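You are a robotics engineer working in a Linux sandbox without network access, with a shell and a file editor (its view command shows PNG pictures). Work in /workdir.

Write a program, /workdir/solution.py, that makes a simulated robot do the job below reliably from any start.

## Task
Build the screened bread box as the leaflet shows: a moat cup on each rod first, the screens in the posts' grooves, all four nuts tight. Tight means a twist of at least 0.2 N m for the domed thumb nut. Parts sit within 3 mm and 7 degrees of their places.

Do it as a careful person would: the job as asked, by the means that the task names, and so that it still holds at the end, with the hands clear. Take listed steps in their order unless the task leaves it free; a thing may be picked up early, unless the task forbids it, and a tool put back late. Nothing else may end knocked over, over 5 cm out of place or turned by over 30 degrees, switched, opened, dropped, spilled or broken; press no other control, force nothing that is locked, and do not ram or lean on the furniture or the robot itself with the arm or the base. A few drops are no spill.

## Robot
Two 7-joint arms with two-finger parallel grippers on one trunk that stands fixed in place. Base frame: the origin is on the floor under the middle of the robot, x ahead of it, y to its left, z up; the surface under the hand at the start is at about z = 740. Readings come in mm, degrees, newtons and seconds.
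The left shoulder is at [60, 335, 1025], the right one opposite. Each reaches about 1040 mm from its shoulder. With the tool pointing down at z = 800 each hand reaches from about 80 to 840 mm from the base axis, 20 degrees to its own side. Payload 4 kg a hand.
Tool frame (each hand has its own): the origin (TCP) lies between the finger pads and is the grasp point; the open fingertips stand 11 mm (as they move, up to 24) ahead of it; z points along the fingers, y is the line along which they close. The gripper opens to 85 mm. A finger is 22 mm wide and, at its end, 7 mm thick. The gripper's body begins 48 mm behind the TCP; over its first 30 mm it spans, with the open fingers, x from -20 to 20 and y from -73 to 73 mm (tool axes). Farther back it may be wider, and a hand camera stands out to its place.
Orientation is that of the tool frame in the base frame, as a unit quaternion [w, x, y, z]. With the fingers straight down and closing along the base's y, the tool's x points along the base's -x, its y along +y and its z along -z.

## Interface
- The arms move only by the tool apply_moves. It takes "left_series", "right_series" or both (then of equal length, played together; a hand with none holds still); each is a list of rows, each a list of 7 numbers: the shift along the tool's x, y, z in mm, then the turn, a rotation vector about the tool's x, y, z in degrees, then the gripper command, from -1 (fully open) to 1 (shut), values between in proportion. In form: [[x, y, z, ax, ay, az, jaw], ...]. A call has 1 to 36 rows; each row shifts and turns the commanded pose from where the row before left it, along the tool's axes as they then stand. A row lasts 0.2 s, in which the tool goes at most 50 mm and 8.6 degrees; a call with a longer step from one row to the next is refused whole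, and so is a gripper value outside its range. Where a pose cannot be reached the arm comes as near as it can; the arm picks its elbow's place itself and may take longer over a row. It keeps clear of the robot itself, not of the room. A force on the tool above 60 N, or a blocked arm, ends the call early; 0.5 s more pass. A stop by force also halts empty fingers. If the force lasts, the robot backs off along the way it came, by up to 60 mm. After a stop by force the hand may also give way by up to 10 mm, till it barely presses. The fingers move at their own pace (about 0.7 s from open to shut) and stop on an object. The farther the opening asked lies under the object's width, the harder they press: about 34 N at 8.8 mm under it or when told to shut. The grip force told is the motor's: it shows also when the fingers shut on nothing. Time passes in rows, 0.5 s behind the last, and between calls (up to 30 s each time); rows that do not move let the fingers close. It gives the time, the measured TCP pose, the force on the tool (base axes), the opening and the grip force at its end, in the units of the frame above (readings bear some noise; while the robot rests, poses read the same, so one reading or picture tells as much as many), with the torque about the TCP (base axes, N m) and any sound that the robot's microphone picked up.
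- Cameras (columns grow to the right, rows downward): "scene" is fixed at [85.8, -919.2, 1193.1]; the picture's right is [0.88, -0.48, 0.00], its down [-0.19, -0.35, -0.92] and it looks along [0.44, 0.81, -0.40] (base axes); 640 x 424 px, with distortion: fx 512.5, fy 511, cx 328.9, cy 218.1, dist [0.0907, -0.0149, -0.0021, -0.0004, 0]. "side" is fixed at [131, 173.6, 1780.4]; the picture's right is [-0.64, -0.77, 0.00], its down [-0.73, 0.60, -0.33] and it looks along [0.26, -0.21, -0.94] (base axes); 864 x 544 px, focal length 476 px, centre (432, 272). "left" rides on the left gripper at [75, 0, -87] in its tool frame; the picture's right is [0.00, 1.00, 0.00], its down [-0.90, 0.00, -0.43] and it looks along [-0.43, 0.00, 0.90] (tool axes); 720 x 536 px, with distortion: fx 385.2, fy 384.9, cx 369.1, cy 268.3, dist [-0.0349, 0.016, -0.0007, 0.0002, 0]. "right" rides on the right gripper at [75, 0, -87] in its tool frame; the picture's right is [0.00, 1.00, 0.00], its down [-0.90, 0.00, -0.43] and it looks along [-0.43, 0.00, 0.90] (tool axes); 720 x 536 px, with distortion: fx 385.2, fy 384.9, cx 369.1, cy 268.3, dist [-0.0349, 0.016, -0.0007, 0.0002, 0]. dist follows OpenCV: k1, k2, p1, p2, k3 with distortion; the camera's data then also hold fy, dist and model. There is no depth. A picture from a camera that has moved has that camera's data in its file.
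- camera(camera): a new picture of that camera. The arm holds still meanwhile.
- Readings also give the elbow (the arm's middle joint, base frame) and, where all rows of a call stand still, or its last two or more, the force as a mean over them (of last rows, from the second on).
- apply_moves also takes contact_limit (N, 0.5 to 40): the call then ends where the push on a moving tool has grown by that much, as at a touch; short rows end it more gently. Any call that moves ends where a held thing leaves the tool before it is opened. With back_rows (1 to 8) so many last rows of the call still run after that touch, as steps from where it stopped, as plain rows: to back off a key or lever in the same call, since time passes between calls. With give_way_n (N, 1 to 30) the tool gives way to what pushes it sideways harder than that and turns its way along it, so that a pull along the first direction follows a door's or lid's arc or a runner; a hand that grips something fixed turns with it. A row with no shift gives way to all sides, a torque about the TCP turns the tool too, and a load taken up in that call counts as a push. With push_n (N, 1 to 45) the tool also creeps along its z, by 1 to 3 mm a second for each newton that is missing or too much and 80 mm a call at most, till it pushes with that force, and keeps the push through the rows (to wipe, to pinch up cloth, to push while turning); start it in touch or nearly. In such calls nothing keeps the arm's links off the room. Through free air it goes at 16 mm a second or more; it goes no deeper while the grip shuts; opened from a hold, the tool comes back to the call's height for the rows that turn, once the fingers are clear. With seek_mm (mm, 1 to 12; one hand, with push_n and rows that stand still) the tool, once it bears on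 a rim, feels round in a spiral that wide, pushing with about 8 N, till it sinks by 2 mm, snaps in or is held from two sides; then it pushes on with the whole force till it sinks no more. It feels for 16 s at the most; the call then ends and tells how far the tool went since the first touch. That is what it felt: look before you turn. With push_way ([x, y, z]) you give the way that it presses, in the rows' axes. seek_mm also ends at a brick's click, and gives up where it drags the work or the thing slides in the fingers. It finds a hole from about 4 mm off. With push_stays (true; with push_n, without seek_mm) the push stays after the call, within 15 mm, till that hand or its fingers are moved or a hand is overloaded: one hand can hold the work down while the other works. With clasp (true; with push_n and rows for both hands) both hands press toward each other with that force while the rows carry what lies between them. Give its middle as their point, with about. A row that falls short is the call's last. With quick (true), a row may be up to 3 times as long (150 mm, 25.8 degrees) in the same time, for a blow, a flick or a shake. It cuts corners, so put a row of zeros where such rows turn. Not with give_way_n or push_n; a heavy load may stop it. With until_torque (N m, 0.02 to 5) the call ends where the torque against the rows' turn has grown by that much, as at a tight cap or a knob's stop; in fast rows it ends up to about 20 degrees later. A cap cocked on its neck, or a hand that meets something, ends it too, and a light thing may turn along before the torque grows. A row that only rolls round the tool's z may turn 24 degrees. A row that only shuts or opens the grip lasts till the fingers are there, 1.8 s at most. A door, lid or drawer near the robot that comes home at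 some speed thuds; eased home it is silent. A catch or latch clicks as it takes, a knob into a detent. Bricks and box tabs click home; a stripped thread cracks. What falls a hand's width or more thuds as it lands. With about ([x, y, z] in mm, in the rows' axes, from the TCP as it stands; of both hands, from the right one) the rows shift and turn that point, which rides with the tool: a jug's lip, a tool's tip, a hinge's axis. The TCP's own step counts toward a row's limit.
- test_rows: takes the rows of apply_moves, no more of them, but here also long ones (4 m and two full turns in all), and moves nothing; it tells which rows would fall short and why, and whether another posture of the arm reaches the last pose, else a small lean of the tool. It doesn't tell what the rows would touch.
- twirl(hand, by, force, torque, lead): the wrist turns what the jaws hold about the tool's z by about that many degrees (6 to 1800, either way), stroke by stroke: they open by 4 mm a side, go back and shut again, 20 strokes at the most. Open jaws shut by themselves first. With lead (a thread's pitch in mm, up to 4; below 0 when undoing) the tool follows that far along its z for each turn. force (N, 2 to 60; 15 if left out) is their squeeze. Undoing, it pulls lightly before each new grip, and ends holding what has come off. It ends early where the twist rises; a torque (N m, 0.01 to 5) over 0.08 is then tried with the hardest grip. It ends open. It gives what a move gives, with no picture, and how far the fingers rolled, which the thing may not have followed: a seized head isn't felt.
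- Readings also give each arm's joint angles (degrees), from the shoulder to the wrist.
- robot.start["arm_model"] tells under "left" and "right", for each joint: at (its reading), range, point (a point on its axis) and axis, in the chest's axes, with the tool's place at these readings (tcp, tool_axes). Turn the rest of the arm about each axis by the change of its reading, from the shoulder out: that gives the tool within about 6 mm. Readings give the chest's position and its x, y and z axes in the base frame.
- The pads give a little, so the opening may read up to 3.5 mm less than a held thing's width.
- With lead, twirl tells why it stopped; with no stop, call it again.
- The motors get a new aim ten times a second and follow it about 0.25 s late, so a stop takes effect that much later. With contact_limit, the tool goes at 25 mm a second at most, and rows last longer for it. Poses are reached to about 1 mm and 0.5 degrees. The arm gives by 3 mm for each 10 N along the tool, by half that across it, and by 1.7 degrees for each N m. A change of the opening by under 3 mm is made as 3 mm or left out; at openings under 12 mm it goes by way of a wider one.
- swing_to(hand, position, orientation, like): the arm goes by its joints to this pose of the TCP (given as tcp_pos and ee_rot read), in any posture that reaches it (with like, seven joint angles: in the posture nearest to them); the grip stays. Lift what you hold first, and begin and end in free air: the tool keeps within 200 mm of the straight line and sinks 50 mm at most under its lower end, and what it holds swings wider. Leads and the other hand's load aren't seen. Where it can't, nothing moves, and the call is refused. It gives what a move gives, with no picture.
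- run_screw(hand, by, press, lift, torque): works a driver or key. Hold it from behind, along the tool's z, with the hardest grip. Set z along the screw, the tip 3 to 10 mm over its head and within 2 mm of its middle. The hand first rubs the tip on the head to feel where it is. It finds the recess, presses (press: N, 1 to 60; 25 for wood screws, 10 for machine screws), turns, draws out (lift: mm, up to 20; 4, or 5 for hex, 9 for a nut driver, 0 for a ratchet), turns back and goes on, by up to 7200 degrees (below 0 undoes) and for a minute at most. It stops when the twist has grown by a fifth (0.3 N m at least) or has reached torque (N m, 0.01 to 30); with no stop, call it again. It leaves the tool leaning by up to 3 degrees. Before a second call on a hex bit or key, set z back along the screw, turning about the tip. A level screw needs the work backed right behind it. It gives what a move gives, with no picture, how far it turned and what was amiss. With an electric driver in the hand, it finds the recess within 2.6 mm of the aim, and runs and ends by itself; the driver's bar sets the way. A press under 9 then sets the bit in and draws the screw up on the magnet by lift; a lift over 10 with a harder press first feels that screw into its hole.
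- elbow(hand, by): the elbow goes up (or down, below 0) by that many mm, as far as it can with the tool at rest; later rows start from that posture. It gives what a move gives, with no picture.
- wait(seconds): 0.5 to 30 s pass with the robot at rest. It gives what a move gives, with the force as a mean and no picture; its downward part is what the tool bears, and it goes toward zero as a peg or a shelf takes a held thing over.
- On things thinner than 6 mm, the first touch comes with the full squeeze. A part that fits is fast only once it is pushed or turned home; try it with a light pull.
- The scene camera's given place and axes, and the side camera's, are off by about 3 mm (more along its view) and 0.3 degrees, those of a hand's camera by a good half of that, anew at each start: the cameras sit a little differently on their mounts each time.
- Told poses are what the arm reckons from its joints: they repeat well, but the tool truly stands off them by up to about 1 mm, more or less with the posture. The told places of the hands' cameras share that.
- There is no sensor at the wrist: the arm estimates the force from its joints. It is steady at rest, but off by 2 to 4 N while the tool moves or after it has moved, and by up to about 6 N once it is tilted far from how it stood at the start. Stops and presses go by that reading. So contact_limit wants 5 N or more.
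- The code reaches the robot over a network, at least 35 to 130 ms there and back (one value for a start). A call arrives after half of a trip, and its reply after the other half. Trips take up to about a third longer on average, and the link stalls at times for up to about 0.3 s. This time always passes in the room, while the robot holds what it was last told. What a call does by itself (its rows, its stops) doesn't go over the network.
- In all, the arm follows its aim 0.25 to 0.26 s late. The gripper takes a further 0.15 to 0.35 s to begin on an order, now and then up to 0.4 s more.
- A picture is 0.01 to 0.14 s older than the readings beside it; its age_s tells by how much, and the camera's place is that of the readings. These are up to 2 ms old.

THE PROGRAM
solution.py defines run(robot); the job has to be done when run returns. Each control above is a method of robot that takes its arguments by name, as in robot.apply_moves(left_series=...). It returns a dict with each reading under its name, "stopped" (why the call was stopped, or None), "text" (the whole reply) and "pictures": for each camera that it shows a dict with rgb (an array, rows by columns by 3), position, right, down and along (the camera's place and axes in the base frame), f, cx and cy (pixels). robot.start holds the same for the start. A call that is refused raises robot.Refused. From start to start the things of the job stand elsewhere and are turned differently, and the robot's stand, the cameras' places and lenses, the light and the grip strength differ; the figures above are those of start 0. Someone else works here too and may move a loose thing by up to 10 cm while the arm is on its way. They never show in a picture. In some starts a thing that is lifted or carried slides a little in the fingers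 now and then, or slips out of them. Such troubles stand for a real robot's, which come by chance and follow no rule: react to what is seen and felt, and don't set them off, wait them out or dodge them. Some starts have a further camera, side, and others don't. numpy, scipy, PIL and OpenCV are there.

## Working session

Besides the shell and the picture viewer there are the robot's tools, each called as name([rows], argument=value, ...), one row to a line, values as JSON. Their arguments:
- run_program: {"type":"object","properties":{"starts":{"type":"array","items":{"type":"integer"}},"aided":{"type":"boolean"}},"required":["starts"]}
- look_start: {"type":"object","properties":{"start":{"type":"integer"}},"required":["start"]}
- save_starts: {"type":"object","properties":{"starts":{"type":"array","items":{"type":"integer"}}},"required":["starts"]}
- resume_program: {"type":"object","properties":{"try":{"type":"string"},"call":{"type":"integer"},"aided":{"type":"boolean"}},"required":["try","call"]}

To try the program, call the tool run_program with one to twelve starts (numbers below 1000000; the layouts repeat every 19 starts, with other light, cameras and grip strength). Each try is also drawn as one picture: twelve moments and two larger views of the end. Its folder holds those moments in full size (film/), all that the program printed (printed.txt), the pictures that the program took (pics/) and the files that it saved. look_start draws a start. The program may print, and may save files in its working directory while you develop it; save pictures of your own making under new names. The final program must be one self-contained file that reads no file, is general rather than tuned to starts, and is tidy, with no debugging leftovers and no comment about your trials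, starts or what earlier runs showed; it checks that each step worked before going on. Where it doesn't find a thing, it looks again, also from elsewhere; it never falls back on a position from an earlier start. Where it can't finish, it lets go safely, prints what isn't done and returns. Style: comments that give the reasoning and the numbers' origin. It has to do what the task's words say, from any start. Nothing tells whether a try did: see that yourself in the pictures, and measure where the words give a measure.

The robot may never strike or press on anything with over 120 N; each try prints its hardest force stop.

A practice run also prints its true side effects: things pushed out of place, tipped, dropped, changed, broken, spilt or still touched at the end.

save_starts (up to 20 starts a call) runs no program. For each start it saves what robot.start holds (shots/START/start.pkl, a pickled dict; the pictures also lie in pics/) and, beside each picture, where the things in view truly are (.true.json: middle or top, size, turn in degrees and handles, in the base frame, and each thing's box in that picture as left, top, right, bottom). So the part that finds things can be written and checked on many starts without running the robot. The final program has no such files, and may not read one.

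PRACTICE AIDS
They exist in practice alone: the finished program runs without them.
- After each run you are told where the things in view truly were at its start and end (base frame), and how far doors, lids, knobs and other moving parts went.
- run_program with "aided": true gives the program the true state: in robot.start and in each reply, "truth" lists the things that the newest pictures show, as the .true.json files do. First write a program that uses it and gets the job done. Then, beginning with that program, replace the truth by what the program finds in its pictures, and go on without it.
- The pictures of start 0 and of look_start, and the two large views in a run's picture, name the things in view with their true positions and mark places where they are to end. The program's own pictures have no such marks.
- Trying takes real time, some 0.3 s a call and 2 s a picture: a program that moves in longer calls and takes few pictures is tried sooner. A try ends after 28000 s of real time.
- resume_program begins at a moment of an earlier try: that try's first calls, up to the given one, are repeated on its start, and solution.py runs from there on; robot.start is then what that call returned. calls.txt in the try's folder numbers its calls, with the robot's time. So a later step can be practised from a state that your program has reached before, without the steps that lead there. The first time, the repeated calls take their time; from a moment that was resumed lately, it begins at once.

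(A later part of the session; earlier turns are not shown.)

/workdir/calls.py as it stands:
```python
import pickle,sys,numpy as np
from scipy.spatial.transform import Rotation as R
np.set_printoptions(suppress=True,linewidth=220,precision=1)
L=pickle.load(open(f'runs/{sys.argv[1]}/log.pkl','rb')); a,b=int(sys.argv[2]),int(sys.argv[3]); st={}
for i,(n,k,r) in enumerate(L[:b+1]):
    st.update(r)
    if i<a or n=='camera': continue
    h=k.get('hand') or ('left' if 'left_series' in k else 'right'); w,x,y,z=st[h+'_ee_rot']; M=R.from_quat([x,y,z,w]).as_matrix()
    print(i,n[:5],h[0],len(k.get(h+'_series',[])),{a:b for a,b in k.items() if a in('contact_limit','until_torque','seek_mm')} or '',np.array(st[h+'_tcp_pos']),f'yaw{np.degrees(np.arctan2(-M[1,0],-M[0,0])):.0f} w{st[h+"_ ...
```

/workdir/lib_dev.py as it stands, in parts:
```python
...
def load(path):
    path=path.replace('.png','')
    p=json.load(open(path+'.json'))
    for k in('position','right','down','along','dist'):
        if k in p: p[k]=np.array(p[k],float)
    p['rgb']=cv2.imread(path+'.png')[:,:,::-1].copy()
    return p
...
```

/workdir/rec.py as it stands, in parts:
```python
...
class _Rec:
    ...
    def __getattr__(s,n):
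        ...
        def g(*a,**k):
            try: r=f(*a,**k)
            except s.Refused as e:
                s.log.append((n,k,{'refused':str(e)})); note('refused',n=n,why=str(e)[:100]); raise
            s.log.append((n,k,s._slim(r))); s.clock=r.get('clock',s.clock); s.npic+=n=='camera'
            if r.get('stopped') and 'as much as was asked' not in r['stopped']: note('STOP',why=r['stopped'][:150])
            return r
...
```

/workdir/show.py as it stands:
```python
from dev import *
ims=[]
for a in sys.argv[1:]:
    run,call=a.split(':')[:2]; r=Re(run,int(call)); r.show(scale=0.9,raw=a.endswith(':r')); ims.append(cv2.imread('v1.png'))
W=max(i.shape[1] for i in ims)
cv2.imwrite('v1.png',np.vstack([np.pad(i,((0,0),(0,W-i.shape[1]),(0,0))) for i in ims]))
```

```bash
cd /workdir; head -24 runs/029_start49/notes.txt | cut -c1-330; for s in 45 48 54; do echo == $s;  grep -E " (trouble|refused|STOP|no viewpoint|nut) " runs/029_start$s/notes.txt | cut -c1-150; grep " sunk " runs/029_start$s/notes.txt | sed 's/.*mm=//' | tr '\n' ' '; echo; done
```

```text
  31 p12 t71 c50 survey plint(474,10,-90) floor(532,267,92) roof(511,-253,-98) long (372,268,97) long (337,264,97) short(269,256,97) short(303,260,97) post(356,-273,36) post(352,-184,114) post(314,-121,-105) post(368,-384,-179) cup(312,-32,-0) cup(291,-267,0) cup(272,-196,0) cup(285,-339,-0) nut(604,13,12) nut(302,51,6) nut(249,
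  31 p12 t71 c52 way what=cup arm=left at=[ 291. -267.  740.] seat=0 to=[544. -80. 756.] worth=-6
  35 p13 t115 c52 close near=[('roof', 132, (0.73)), ('post', 200, (0.71)), ('post', 142, (0.61)), ('post', 283, (0.79)), ('cup', 208, (0.7)), ('cup', 91, (0.67)), ('cup', 211, (0.78))] at=[ 290.6 -266.7  740. ] tilt=0.0
  41 p14 t124 c52 measure match=[(178, (0.71))] built=[0.0] at=[ 291.4 -266.3  953.5] tilt=0.5
  41 p14 t124 c52 sunk mm=0.0
  45 p16 t133 c53 measure match=[(175, (0.75)), (173, (0.69))] built=[(0.64), (0.64)] at=[542.5 -79.  953.3] tilt=0.7
  48 p18 t135 c53 measure match=[(176, (0.74)), (171, (0.71))] built=[(0.67), (0.62)] at=[545.1 -79.9 925.5] tilt=0.1
  48 p18 t135 c53 line miss=[ 0.31 -0.21 -0.37 -0.02  0.05  0.  ] offset=0.39
  51 p20 t139 c54 measure match=[(181, (0.76)), (170, (0.73))] built=[(0.71), (0.62)] at=[545.2 -80.  901.2] tilt=3.3
  51 p20 t139 c54 down height=145.3 stopped=None force=[-2.0, -0.8, -0.2]
  55 p22 t143 c55 measure match=[(140, (0.18)), (149, (0.07))] built=[(0.53), (0.57)] at=[547.6 -80.2 885.6] tilt=1.1
  55 p22 t143 c55 trouble what=the cup is not to be seen in the hand
  88 p34 t215 c99 survey plint(474,10,-90) cup(544,-80,-60) floor(532,267,92) roof(511,-253,-98) long (371,269,97) long (337,264,97) short(270,256,97) short(303,260,97) post(352,-184,115) post(356,-272,37) post(314,-121,-105) post(367,-384,-180) cup(272,-196,0) cup(284,-338,0) cup(312,-32,-0) nut(604,13,12) nut(302,51,7) nut(249
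  88 p34 t215 c101 trouble what=there is no way for a cup to its seat
 116 p46 t298 c149 survey plint(474,10,-90) cup(544,-80,-59) floor(532,267,92) roof(511,-253,-98) long (338,265,97) long (372,269,97) short(303,260,97) short(269,256,97) post(356,-272,37) post(352,-184,114) post(314,-121,-105) post(367,-384,-179) cup(313,-32,0) cup(272,-195,0) cup(284,-338,-0) nut(604,13,11) nut(302,51,7) nut(24
 116 p46 t298 c151 trouble what=there is no way for a cup to its seat
 144 p58 t384 c198 survey plint(474,10,-90) cup(544,-80,-59) floor(532,267,92) roof(511,-253,-98) long (372,269,97) long (337,264,97) short(303,260,97) short(269,256,97) post(356,-273,36) post(352,-184,114) post(314,-121,-105) post(368,-384,-179) cup(312,-32,0) cup(272,-196,0) cup(284,-338,-0) nut(604,13,11) nut(302,51,6) nut(24
 144 p58 t384 c200 trouble what=there is no way for a cup to its seat
 172 p70 t471 c244 survey plint(474,10,-90) cup(544,-80,-60) floor(532,267,92) roof(511,-253,-98) long (371,269,97) long (337,264,97) short(270,256,97) short(302,260,97) post(352,-184,115) post(356,-272,37) post(314,-121,-105) post(367,-384,-180) cup(272,-195,0) cup(284,-338,0) cup(312,-32,-0) nut(604,13,11) nut(302,51,7) nut(24
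 172 p70 t471 c245 trouble what=there is no way for a cup to its seat
 200 p82 t556 c293 survey plint(474,10,-90) cup(544,-80,-59) floor(532,267,92) roof(511,-253,-98) long (338,265,97) long (372,269,97) short(303,260,97) short(269,256,97) post(356,-272,37) post(352,-184,114) post(314,-121,-105) post(367,-384,-179) cup(312,-32,0) cup(272,-195,-0) cup(284,-338,-0) nut(604,13,10) nut(302,51,6) nut(2
 200 p82 t556 c295 trouble what=there is no way for a cup to its seat
 228 p94 t644 c342 survey plint(474,10,-90) cup(544,-80,-59) floor(532,267,92) roof(511,-253,-98) long (338,264,97) long (372,269,97) short(303,261,97) short(268,256,97) post(356,-273,37) post(352,-184,114) post(314,-121,-105) post(367,-384,-179) cup(312,-32,-0) cup(272,-196,-0) cup(284,-338,-0) nut(604,13,11) nut(302,51,7) nut(
 228 p94 t644 c343 trouble what=there is no way for a cup to its seat
== 45
 738 p260 t1574 c278 STOP why=stopped in row 3 (right hand): the torque grew by the amount asked; the commanded pose is now the measured one
 742 p260 t1579 c278 STOP why=stopped in row 3 (right hand): the torque grew by the amount asked; the commanded pose is now the measured one
 746 p260 t1584 c278 STOP why=stopped in row 4 (right hand): the torque grew by the amount asked; the commanded pose is now the measured one
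 750 p260 t1590 c278 STOP why=stopped in row 5 (right hand): the torque grew by the amount asked; the commanded pose is now the measured one
 757 p262 t1604 c280 nut gap=0.53 seen=True
 788 p263 t1673 c283 STOP why=stopped in row 4 (left hand): the torque grew by the amount asked; the commanded pose is now the measured one
 812 p263 t1719 c283 STOP why=stopped in row 6 (left hand): the torque grew by the amount asked; the commanded pose is now the measured one
 860 p263 t1817 c283 STOP why=stopped in row 4 (left hand): the torque grew by the amount asked; the commanded pose is now the measured one
 892 p263 t1882 c283 STOP why=stopped in row 5 (left hand): the torque grew by the amount asked; the commanded pose is now the measured one
 896 p263 t1887 c283 STOP why=stopped in row 2 (left hand): the torque grew by the amount asked; the commanded pose is now the measured one
 900 p263 t1892 c283 STOP why=stopped in row 6 (left hand): the torque grew by the amount asked; the commanded pose is now the measured one
 904 p263 t1897 c283 STOP why=stopped in row 3 (left hand): the torque grew by the amount asked; the commanded pose is now the measured one
 911 p265 t1908 c286 nut gap=-0.11 seen=True
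 934 p266 t1970 c288 STOP why=stopped in row 9 (left hand): the torque grew by the amount asked; the commanded pose is now the measured one
 982 p266 t2098 c289 STOP why=stopped in row 7 (left hand): the torque grew by the amount asked; the commanded pose is now the measured one
 986 p266 t2107 c289 STOP why=stopped in row 15 (left hand): the torque grew by the amount asked; the commanded pose is now the measured one
 990 p266 t2119 c289 STOP why=stopped in row 14 (left hand): the torque grew by the amount asked; the commanded pose is now the measured one
 998 p266 t2138 c289 STOP why=stopped in row 9 (left hand): the torque grew by the amount asked; the commanded pose is now the measured one
1002 p266 t2146 c289 STOP why=stopped in row 12 (left hand): the torque grew by the amount asked; the commanded pose is now the measured one
1006 p266 t2153 c289 STOP why=stopped in row 5 (left hand): the torque grew by the amount asked; the commanded pose is now the measured one
1010 p266 t2158 c289 STOP why=stopped in row 2 (left hand): the torque grew by the amount asked; the commanded pose is now the measured one
1017 p268 t2177 c298 nut gap=0.24 seen=True
1144 p269 t2439 c301 STOP why=stopped in row 3 (right hand): the torque grew by the amount asked; the commanded pose is now the measured one
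1148 p269 t2444 c301 STOP why=stopped in row 3 (right hand): the torque grew by the amount asked; the commanded pose is now the measured one
1152 p269 t2450 c301 STOP why=stopped in row 5 (right hand): the torque grew by the amount asked; the commanded pose is now the measured one
1156 p269 t2456 c301 STOP why=stopped in row 6 (right hand): the torque grew by the amount asked; the commanded pose is now the measured one
1163 p271 t2467 c303 nut gap=0.67 seen=True
0.1 0.0 0.0 0.4 0.7 0.0 0.0 0.0 0.9 0.6 0.0 4.8 1.6 4.3 4.8 8.7 0.3 0.0 0.0 0.0 0.0 
== 48
 662 p265 t1453 c301 trouble what=the left hand did not arrive: [ 3.9  2.3 -5.1 -0.   0.   1.5]
 731 p279 t1634 c317 STOP why=stopped in row 15 (left hand): the torque grew by the amount asked; the commanded pose is now the measured one
 739 p279 t1655 c317 STOP why=stopped in row 14 (left hand): the torque grew by the amount asked; the commanded pose is now the measured one
 783 p279 t1774 c317 STOP why=stopped in row 6 (left hand): the torque grew by the amount asked; the commanded pose is now the measured one
 791 p279 t1792 c317 STOP why=stopped in row 10 (left hand): the torque grew by the amount asked; the commanded pose is now the measured one
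 795 p279 t1799 c317 STOP why=stopped in row 3 (left hand): the torque grew by the amount asked; the commanded pose is now the measured one
 803 p279 t1816 c317 STOP why=stopped in row 8 (left hand): the torque grew by the amount asked; the commanded pose is now the measured one
 815 p279 t1845 c317 STOP why=stopped in row 3 (left hand): the torque grew by the amount asked; the commanded pose is now the measured one
 819 p279 t1850 c317 STOP why=stopped in row 5 (left hand): the torque grew by the amount asked; the commanded pose is now the measured one
 827 p279 t1866 c317 STOP why=stopped in row 5 (left hand): the torque grew by the amount asked; the commanded pose is now the measured one
 835 p279 t1883 c317 STOP why=stopped in row 4 (left hand): the torque grew by the amount asked; the commanded pose is now the measured one
 839 p279 t1889 c317 STOP why=stopped in row 4 (left hand): the torque grew by the amount asked; the commanded pose is now the measured one
 854 p281 t1927 c323 nut gap=0.91 seen=True
 880 p282 t1995 c330 STOP why=stopped in row 6 (left hand): the torque grew by the amount asked; the commanded pose is now the measured one
 884 p282 t2001 c330 STOP why=stopped in row 4 (left hand): the torque grew by the amount asked; the commanded pose is now the measured one
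 936 p282 t2138 c330 STOP why=stopped in row 15 (left hand): the torque grew by the amount asked; the commanded pose is now the measured one
 944 p282 t2157 c330 STOP why=stopped in row 5 (left hand): the torque grew by the amount asked; the commanded pose is now the measured one
 956 p282 t2186 c330 STOP why=stopped in row 9 (left hand): the torque grew by the amount asked; the commanded pose is now the measured one
 964 p282 t2205 c330 STOP why=stopped in row 9 (left hand): the torque grew by the amount asked; the commanded pose is now the measured one
 968 p282 t2213 c330 STOP why=stopped in row 8 (left hand): the torque grew by the amount asked; the commanded pose is now the measured one
 972 p282 t2220 c330 STOP why=stopped in row 8 (left hand): the torque grew by the amount asked; the commanded pose is now the measured one
 980 p282 t2239 c330 STOP why=stopped in row 8 (left hand): the torque grew by the amount asked; the commanded pose is now the measured one
 984 p282 t2245 c330 STOP why=stopped in row 4 (left hand): the torque grew by the amount asked; the commanded pose is now the measured one
 992 p282 t2262 c330 STOP why=stopped in row 4 (left hand): the torque grew by the amount asked; the commanded pose is now the measured one
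1000 p282 t2280 c330 STOP why=stopped in row 9 (left hand): the torque grew by the amount asked; the commanded pose is now the measured one
1004 p282 t2286 c330 STOP why=stopped in row 4 (left hand): the torque grew by the amount asked; the commanded pose is now the measured one
1008 p282 t2291 c330 STOP why=stopped in row 4 (left hand): the torque grew by the amount asked; the commanded pose is now the measured one
1012 p282 t2296 c330 STOP why=stopped in row 3 (left hand): the torque grew by the amount asked; the commanded pose is now the measured one
1019 p284 t2311 c333 nut gap=0.89 seen=True
1077 p285 t2470 c336 STOP why=stopped in row 15 (left hand): the torque grew by the amount asked; the commanded pose is now the measured one
1105 p285 t2540 c337 STOP why=stopped in row 3 (left hand): the torque grew by the amount asked; the commanded pose is now the measured one
1109 p285 t2545 c337 STOP why=stopped in row 3 (left hand): the torque grew by the amount asked; the commanded pose is now the measured one
1113 p285 t2552 c337 STOP why=stopped in row 15 (left hand): the torque grew by the amount asked; the commanded pose is now the measured one
1121 p285 t2571 c337 STOP why=stopped in row 4 (left hand): the torque grew by the amount asked; the commanded pose is now the measured one
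1125 p285 t2576 c337 STOP why=stopped in row 3 (left hand): the torque grew by the amount asked; the commanded pose is now the measured one
1129 p285 t2582 c337 STOP why=stopped in row 5 (left hand): the torque grew by the amount asked; the commanded pose is now the measured one
1137 p285 t2598 c337 STOP why=stopped in row 3 (left hand): the torque grew by the amount asked; the commanded pose is now the measured one
1145 p285 t2615 c337 STOP why=stopped in row 5 (left hand): the torque grew by the amount asked; the commanded pose is now the measured one
1149 p285 t2620 c337 STOP why=stopped in row 3 (left hand): the torque grew by the amount asked; the commanded pose is now the measured one
1157 p285 t2638 c337 STOP why=stopped in row 3 (left hand): the torque grew by the amount asked; the commanded pose is now the measured one
1161 p285 t2643 c337 STOP why=stopped in row 3 (left hand): the torque grew by the amount asked; the commanded pose is now the measured one
1165 p285 t2648 c337 STOP why=stopped in row 5 (left hand): the torque grew by the amount asked; the commanded pose is now the measured one
1169 p285 t2654 c337 STOP why=stopped in row 5 (left hand): the torque grew by the amount asked; the commanded pose is now the measured one
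1176 p287 t2666 c339 nut gap=0.37 seen=True
1191 p288 t2707 c341 STOP why=stopped in row 7 (left hand): the torque grew by the amount asked; the commanded pose is now the measured one
1195 p288 t2716 c342 STOP why=stopped in row 11 (left hand): the torque grew by the amount asked; the commanded pose is now the measured one
1199 p288 t2723 c342 STOP why=stopped in row 6 (left hand): the torque grew by the amount asked; the commanded pose is now the measured one
1211 p288 t2752 c342 STOP why=stopped in row 8 (left hand): the torque grew by the amount asked; the commanded pose is now the measured one
1219 p288 t2770 c342 STOP why=stopped in row 12 (left hand): the torque grew by the amount asked; the commanded pose is now the measured one
1227 p288 t2789 c342 STOP why=stopped in row 7 (left hand): the torque grew by the amount asked; the commanded pose is now the measured one
1231 p288 t2797 c342 STOP why=stopped in row 7 (left hand): the torque grew by the amount asked; the commanded pose is now the measured one
1243 p288 t2826 c342 STOP why=stopped in row 15 (left hand): the torque grew by the amount asked; the commanded pose is now the measured one
1255 p288 t2860 c342 STOP why=stopped in row 15 (left hand): the torque grew by the amount asked; the commanded pose is now the measured one
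1259 p288 t2872 c342 STOP why=stopped in row 14 (left hand): the torque grew by the amount asked; the commanded pose is now the measured one
1267 p288 t2894 c342 STOP why=stopped in row 14 (left hand): the torque grew by the amount asked; the commanded pose is now the measured one
1271 p288 t2906 c342 STOP why=stopped in row 15 (left hand): the torque grew by the amount asked; the commanded pose is now the measured one
1283 p288 t2936 c342 STOP why=stopped in row 5 (left hand): the torque grew by the amount asked; the commanded pose is now the measured one
1287 p288 t2945 c342 STOP why=stopped in row 13 (left hand): the torque grew by the amount asked; the commanded pose is now the measured one
1295 p288 t2964 c342 STOP why=stopped in row 5 (left hand): the torque grew by the amount asked; the commanded pose is now the measured one
1299 p288 t2971 c342 STOP why=stopped in row 10 (left hand): the torque grew by the amount asked; the commanded pose is now the measured one
1303 p288 t2978 c342 STOP why=stopped in row 3 (left hand): the torque grew by the amount asked; the commanded pose is now the measured one
1307 p288 t2983 c342 STOP why=stopped in row 3 (left hand): the torque grew by the amount asked; the commanded pose is now the measured one
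1314 p290 t2996 c344 nut gap=0.93 seen=True
0.2 0.0 0.3 0.0 0.3 0.0 1.4 1.3 0.0 0.0 0.0 3.4 5.1 5.0 1.8 2.5 0.6 0.0 0.0 0.0 0.0 
== 54
 148 p57 t326 c74 trouble what=the cup is not where it was
 753 p337 t1498 c389 trouble what=the short screen does not go in
1054 p455 t2165 c557 STOP why=stopped in row 5 (right hand): the torque grew by the amount asked; the commanded pose is now the measured one
1126 p455 t2345 c558 STOP why=stopped in row 11 (right hand): the torque grew by the amount asked; the commanded pose is now the measured one
1130 p455 t2351 c558 STOP why=stopped in row 3 (right hand): the torque grew by the amount asked; the commanded pose is now the measured one
1134 p455 t2356 c558 STOP why=stopped in row 3 (right hand): the torque grew by the amount asked; the commanded pose is now the measured one
1138 p455 t2361 c558 STOP why=stopped in row 3 (right hand): the torque grew by the amount asked; the commanded pose is now the measured one
1145 p457 t2373 c560 nut gap=0.88 seen=True
1232 p458 t2602 c564 STOP why=stopped in row 11 (right hand): the torque grew by the amount asked; the commanded pose is now the measured one
1236 p458 t2609 c564 STOP why=stopped in row 6 (right hand): the torque grew by the amount asked; the commanded pose is now the measured one
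1240 p458 t2615 c564 STOP why=stopped in row 6 (right hand): the torque grew by the amount asked; the commanded pose is now the measured one
1244 p458 t2620 c564 STOP why=stopped in row 2 (right hand): the torque grew by the amount asked; the commanded pose is now the measured one
1251 p460 t2632 c566 nut gap=0.13 seen=True
1338 p461 t2854 c569 STOP why=stopped in row 3 (right hand): the torque grew by the amount asked; the commanded pose is now the measured one
1342 p461 t2858 c569 STOP why=stopped in row 4 (right hand): the torque grew by the amount asked; the commanded pose is now the measured one
1346 p461 t2863 c569 STOP why=stopped in row 3 (right hand): the torque grew by the amount asked; the commanded pose is now the measured one
1350 p461 t2869 c569 STOP why=stopped in row 4 (right hand): the torque grew by the amount asked; the commanded pose is now the measured one
1357 p463 t2887 c576 nut gap=0.98 seen=True
1388 p464 t2970 c579 STOP why=stopped in row 14 (right hand): the torque grew by the amount asked; the commanded pose is now the measured one
1444 p464 t3111 c580 STOP why=stopped in row 4 (right hand): the torque grew by the amount asked; the commanded pose is now the measured one
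1448 p464 t3116 c580 STOP why=stopped in row 4 (right hand): the torque grew by the amount asked; the commanded pose is now the measured one
1452 p464 t3122 c580 STOP why=stopped in row 5 (right hand): the torque grew by the amount asked; the commanded pose is now the measured one
1456 p464 t3129 c580 STOP why=stopped in row 6 (right hand): the torque grew by the amount asked; the commanded pose is now the measured one
1463 p466 t3142 c582 nut gap=0.96 seen=True
0.2 0.0 0.0 7.1 1.0 0.0 0.0 0.0 0.0 0.0 0.0 0.4 0.0 6.9 0.6 2.4 4.2 10.0 0.2 0.0 0.2 0.0 0.0 
```

View /workdir/runs/029_start54/film.png

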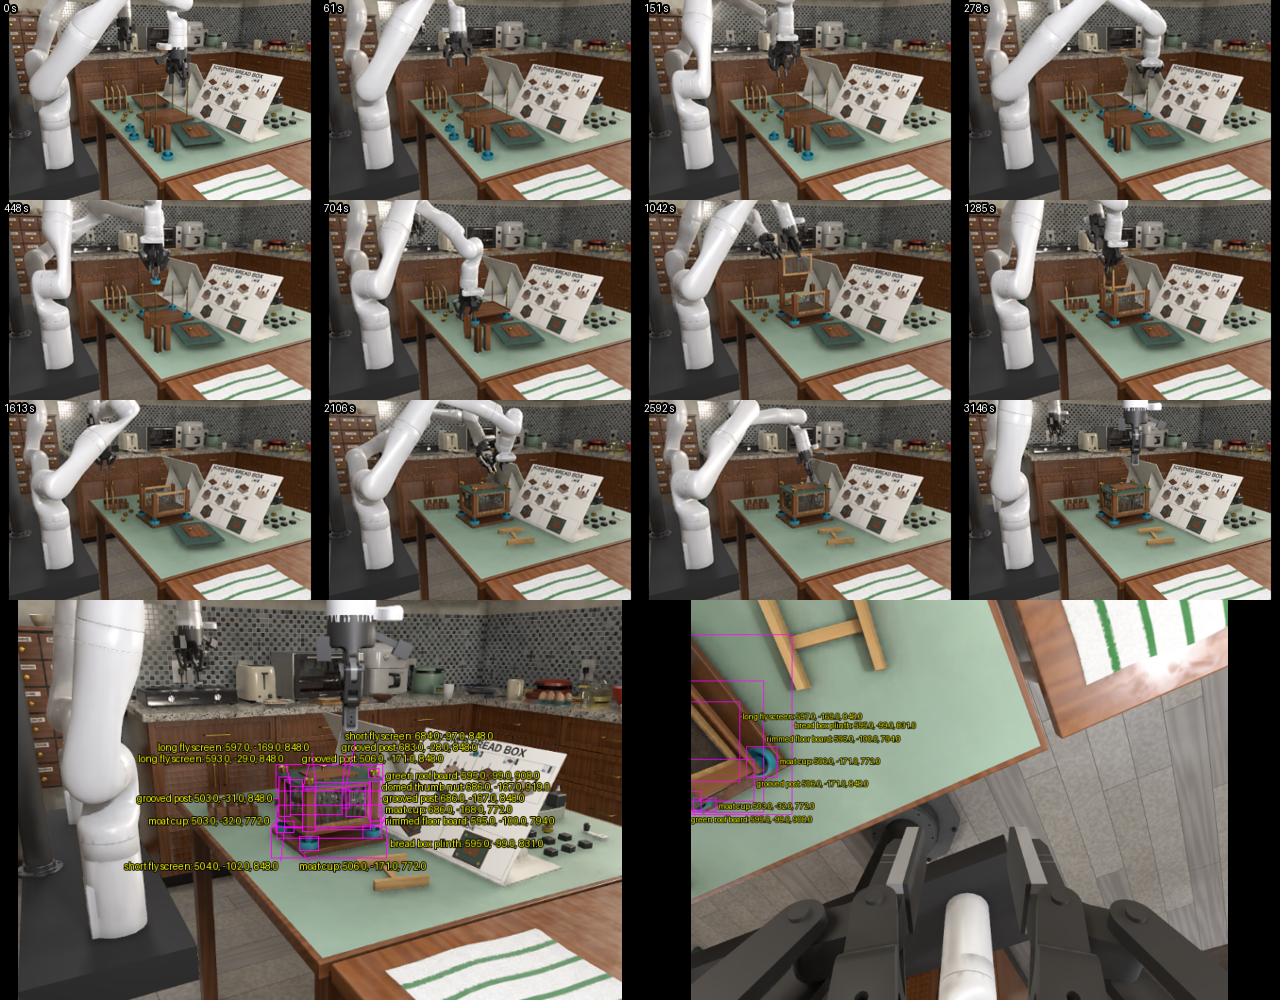

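```bash
cd /workdir; sed -i "s/if r.get('stopped') and 'as much as was asked' not in r\['stopped'\]/if r.get('stopped') and 'as much as was asked' not in r['stopped'] and 'torque grew' not in r['stopped']/" rec.py; python3 calls.py 029_start49 46 60 j | cut -c1-260; python3 - <<'E'
import pickle
S=pickle.load(open('/workdir/runs/029_start49/snap.pkl','rb'))
s=[s for s in S if s['call']==88][0]; print([(n,p[:3,3].round(),c) for n,p,c in s['things'] if n in('cup','nut')])
E
python3 show.py 029_start49:51 029_start49:55:r
```

```text
46 apply l 7 {'contact_limit': 15} [543.6 -75.  969.2] yaw-60 w14.8 [-2.  2. -1.] [-10.  62. -89.  96.  82.  52. 147.]  
49 apply l 10 {'contact_limit': 6} [544.1 -74.9 946.9] yaw-60 w14.8 [-2. -1. -0.] [-10.  64. -87.  98.  86.  51. 145.]  
52 apply l 33 {'contact_limit': 12} [543.9 -75.8 927.5] yaw-60 w6.0 [-3. -2. -0.] [ -9.  65. -85.  98.  87.  49. 144.] stopped in row 8 (left hand): the force on the tool changed  heard: thud
53 apply l 36 {'contact_limit': 8} [544.1 -75.5 927.5] yaw-60 w6.0 [-3. -0.  1.] [ -9.  65. -85.  99.  88.  49. 143.] stopped in row 4 (left hand): the force on the tool changed  
56 apply l 1  [542.9 -75.3 927.5] yaw-60 w18.0 [-2. -1.  2.] [ -9.  64. -85.  98.  87.  49. 144.]  
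57 apply l 6 {'contact_limit': 15} [529.8 -50.8 962.9] yaw-60 w18.0 [-2.  1.  1.] [-13.  61. -89. 100.  82.  51. 146.]  
58 apply l 3  [529.4 -51.4 996.3] yaw-60 w18.0 [-3. -0.  2.] [-13.  59. -92.  97.  77.  55. 149.]  
59 swing r 0  [ 424.8 -498.6 1116. ] yaw155 w85.2 [ 1.  1. -1.] [-27.  12.  -2.  80.   0.  88.  -1.]  
60 apply l 2  [ 514.4  -31.1 1036.2] yaw-60 w18.0 [-3.  1.  1.] [-17.  56. -97.  98.  72.  58. 152.]  
[('cup', array([544., -80., 756.]), 'plinth'), ('cup', array([ 272., -196.,  740.]), None), ('cup', array([ 284., -338.,  740.]), None), ('cup', array([312., -32., 740.]), None), ('nut', array([604.,  13., 740.]), None), ('nut', array([302.,  51., 740.]), None), ('nut', array([249.,  43., 740.]), None), ('nut', array([247., -74., 740.]), None)]
```

View /workdir/v1.png

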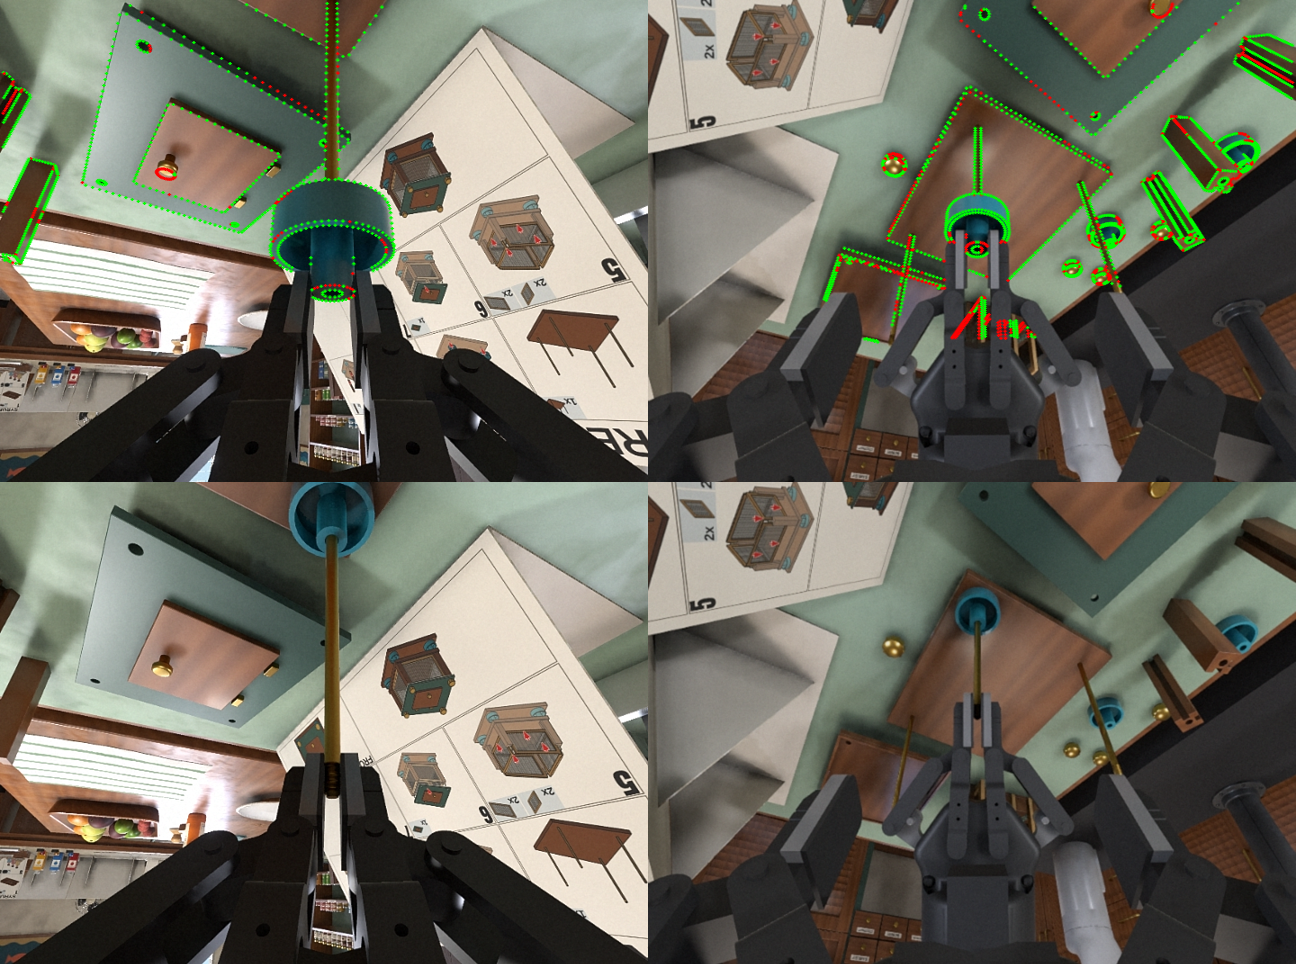

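```bash
cd /workdir; ls; wc -l src/*.py rec.py; cat mk.sh rec.py
```

```text
base.py
brief.sh
calib.py
calls.py
cand.py
crop.py
dev.py
ed.py
exp
fallen.py
fits.pkl
kin_test.py
layouts.png
lib_dev.py
maps.py
misses.py
mk.sh
mock.py
mont.py
nutfit.py
nuts.pkl
nuts.py
o1.txt
o2.txt
par.sh
pics
plinthtrack.py
postchk.py
rec.py
redo.py
resurvey.py
runs
shots
show.py
solution.py
spots.pkl
spots.py
src
src_025
src_027
start0
stn.py
strokes.py
strokes2.py
svy.py
swingchk.py
t.py
t2.py
tbl.py
track.py
track2.py
truths.txt
v1.png
v2.png
w1.pkl
w2.pkl
weak.py
why.py
why2.py
worlds.py
xkin.py
xstart.py
   162 src/a_geo.py
   137 src/b_shapes.py
   235 src/c_arm.py
   355 src/d_sight.py
   111 src/e_steps.py
   236 src/f_plan.py
   651 src/g_job.py
    51 rec.py
  1938 total
cat src/*.py "$@" rec.py > solution.py

# ---- development recorder (not part of the final program) ----
import pickle as _pk, time as _tm, traceback as _tb
np.set_printoptions(suppress=True,linewidth=200,precision=2)
_KIND={'bread box plinth':PLINTH,'rimmed floor board':FLOOR,'green roof board':ROOF,'moat cup':CUP,'grooved post':POST,'long fly screen':LONG_SCREEN,'short fly screen':SHORT_SCREEN,'domed thumb nut':NUT}
_R=None; _NOTES=[]; _SNAP=[]
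class _Rec:
    def __init__(s,r):
        s._r=r; s.start=r.start; s.Refused=r.Refused; s.log=[('start',{},s._slim(r.start))]; s.clock=0; s.npic=0
    def _slim(s,d):
        d=dict(d); d['pictures']={c:{k:v for k,v in p.items() if k!='rgb'} for c,p in d.get('pictures',{}).items()}; return d
    def __getattr__(s,n):
        f=getattr(s._r,n)
        def g(*a,**k):
            try: r=f(*a,**k)
            except s.Refused as e:
                s.log.append((n,k,{'refused':str(e)})); note('refused',n=n,why=str(e)[:100]); raise
            s.log.append((n,k,s._slim(r))); s.clock=r.get('clock',s.clock); s.npic+=n=='camera'
            if r.get('stopped') and 'as much as was asked' not in r['stopped'] and 'torque grew' not in r['stopped']: note('STOP',why=r['stopped'][:150])
            return r
        return g
def _true(shots_n,thing):
    best=None
    for n,k,r in _R.log[-shots_n:]:
        for t in r.get('truth',[]):
            if _KIND.get(t['name']) is (POST if thing.shape is FALLEN_POST else thing.shape):
                d=np.array(t['centre'])-moved(thing.pose,np.array([0,0,thing.shape.height/2]))
                if best is None or np.linalg.norm(d)<np.linalg.norm(best[0]): best=d,t
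    return best
def note(tag,job=None,shots=(),part=None,**k):
    txt=' '.join(f'{a}={b}' for a,b in k.items()).replace('np.float64','').replace('np.float32','')
    if part is not None:
        txt+=f' at={part.pose[:3,3].round(1)} tilt={tilt_of(part.pose):.1f}'
        t,p=_true(len(shots),part),_true(len(shots),job.plinth)
        if t: txt+=f' true-est={t[0][:2].round(1)} foot={t[1]["foot_top_z"][0]}'
        if p: txt+=f' plinth={p[0][:2].round(1)}'
    elif tag=='survey':
        txt+=' '.join(f"{t.shape.name[:5]}({t.pose[0,3]:.0f},{t.pose[1,3]:.0f},{yaw_of(t.pose):.0f})" for t in job.things)
    if job is not None:
        _SNAP.append(dict(tag=tag,call=len(_R.log)-1,pic=_R.npic,part=job.things.index(part) if part in job.things else None,
            things=[(t.shape.name,t.pose,getattr(t.carrier,'name',t.carrier and 'plinth')) for t in job.things],fixtures=dict(job.fixtures),expected=[t.link.expected for t in job.things],
            cams=[s.pose for s in shots],mounts=[a.mount.pose for a in job.arms],tools=[a.link.pose for a in job.arms]))
    _NOTES.append(f'{len(_R.log)-1:4d} p{_R.npic} t{_R.clock:.0f} c{_tm.process_time():.0f} {tag} {txt}')
_run=run
def run(robot):
    global _R
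    _R=r=_Rec(robot)
    try: _run(r)
    except Exception: _NOTES.append(_tb.format_exc()); print(_tb.format_exc()[-300:])
    finally:
        open('notes.txt','w').write('\n'.join(_NOTES)+'\n'); _pk.dump(r.log,open('log.pkl','wb')); _pk.dump(_SNAP,open('snap.pkl','wb'))
```

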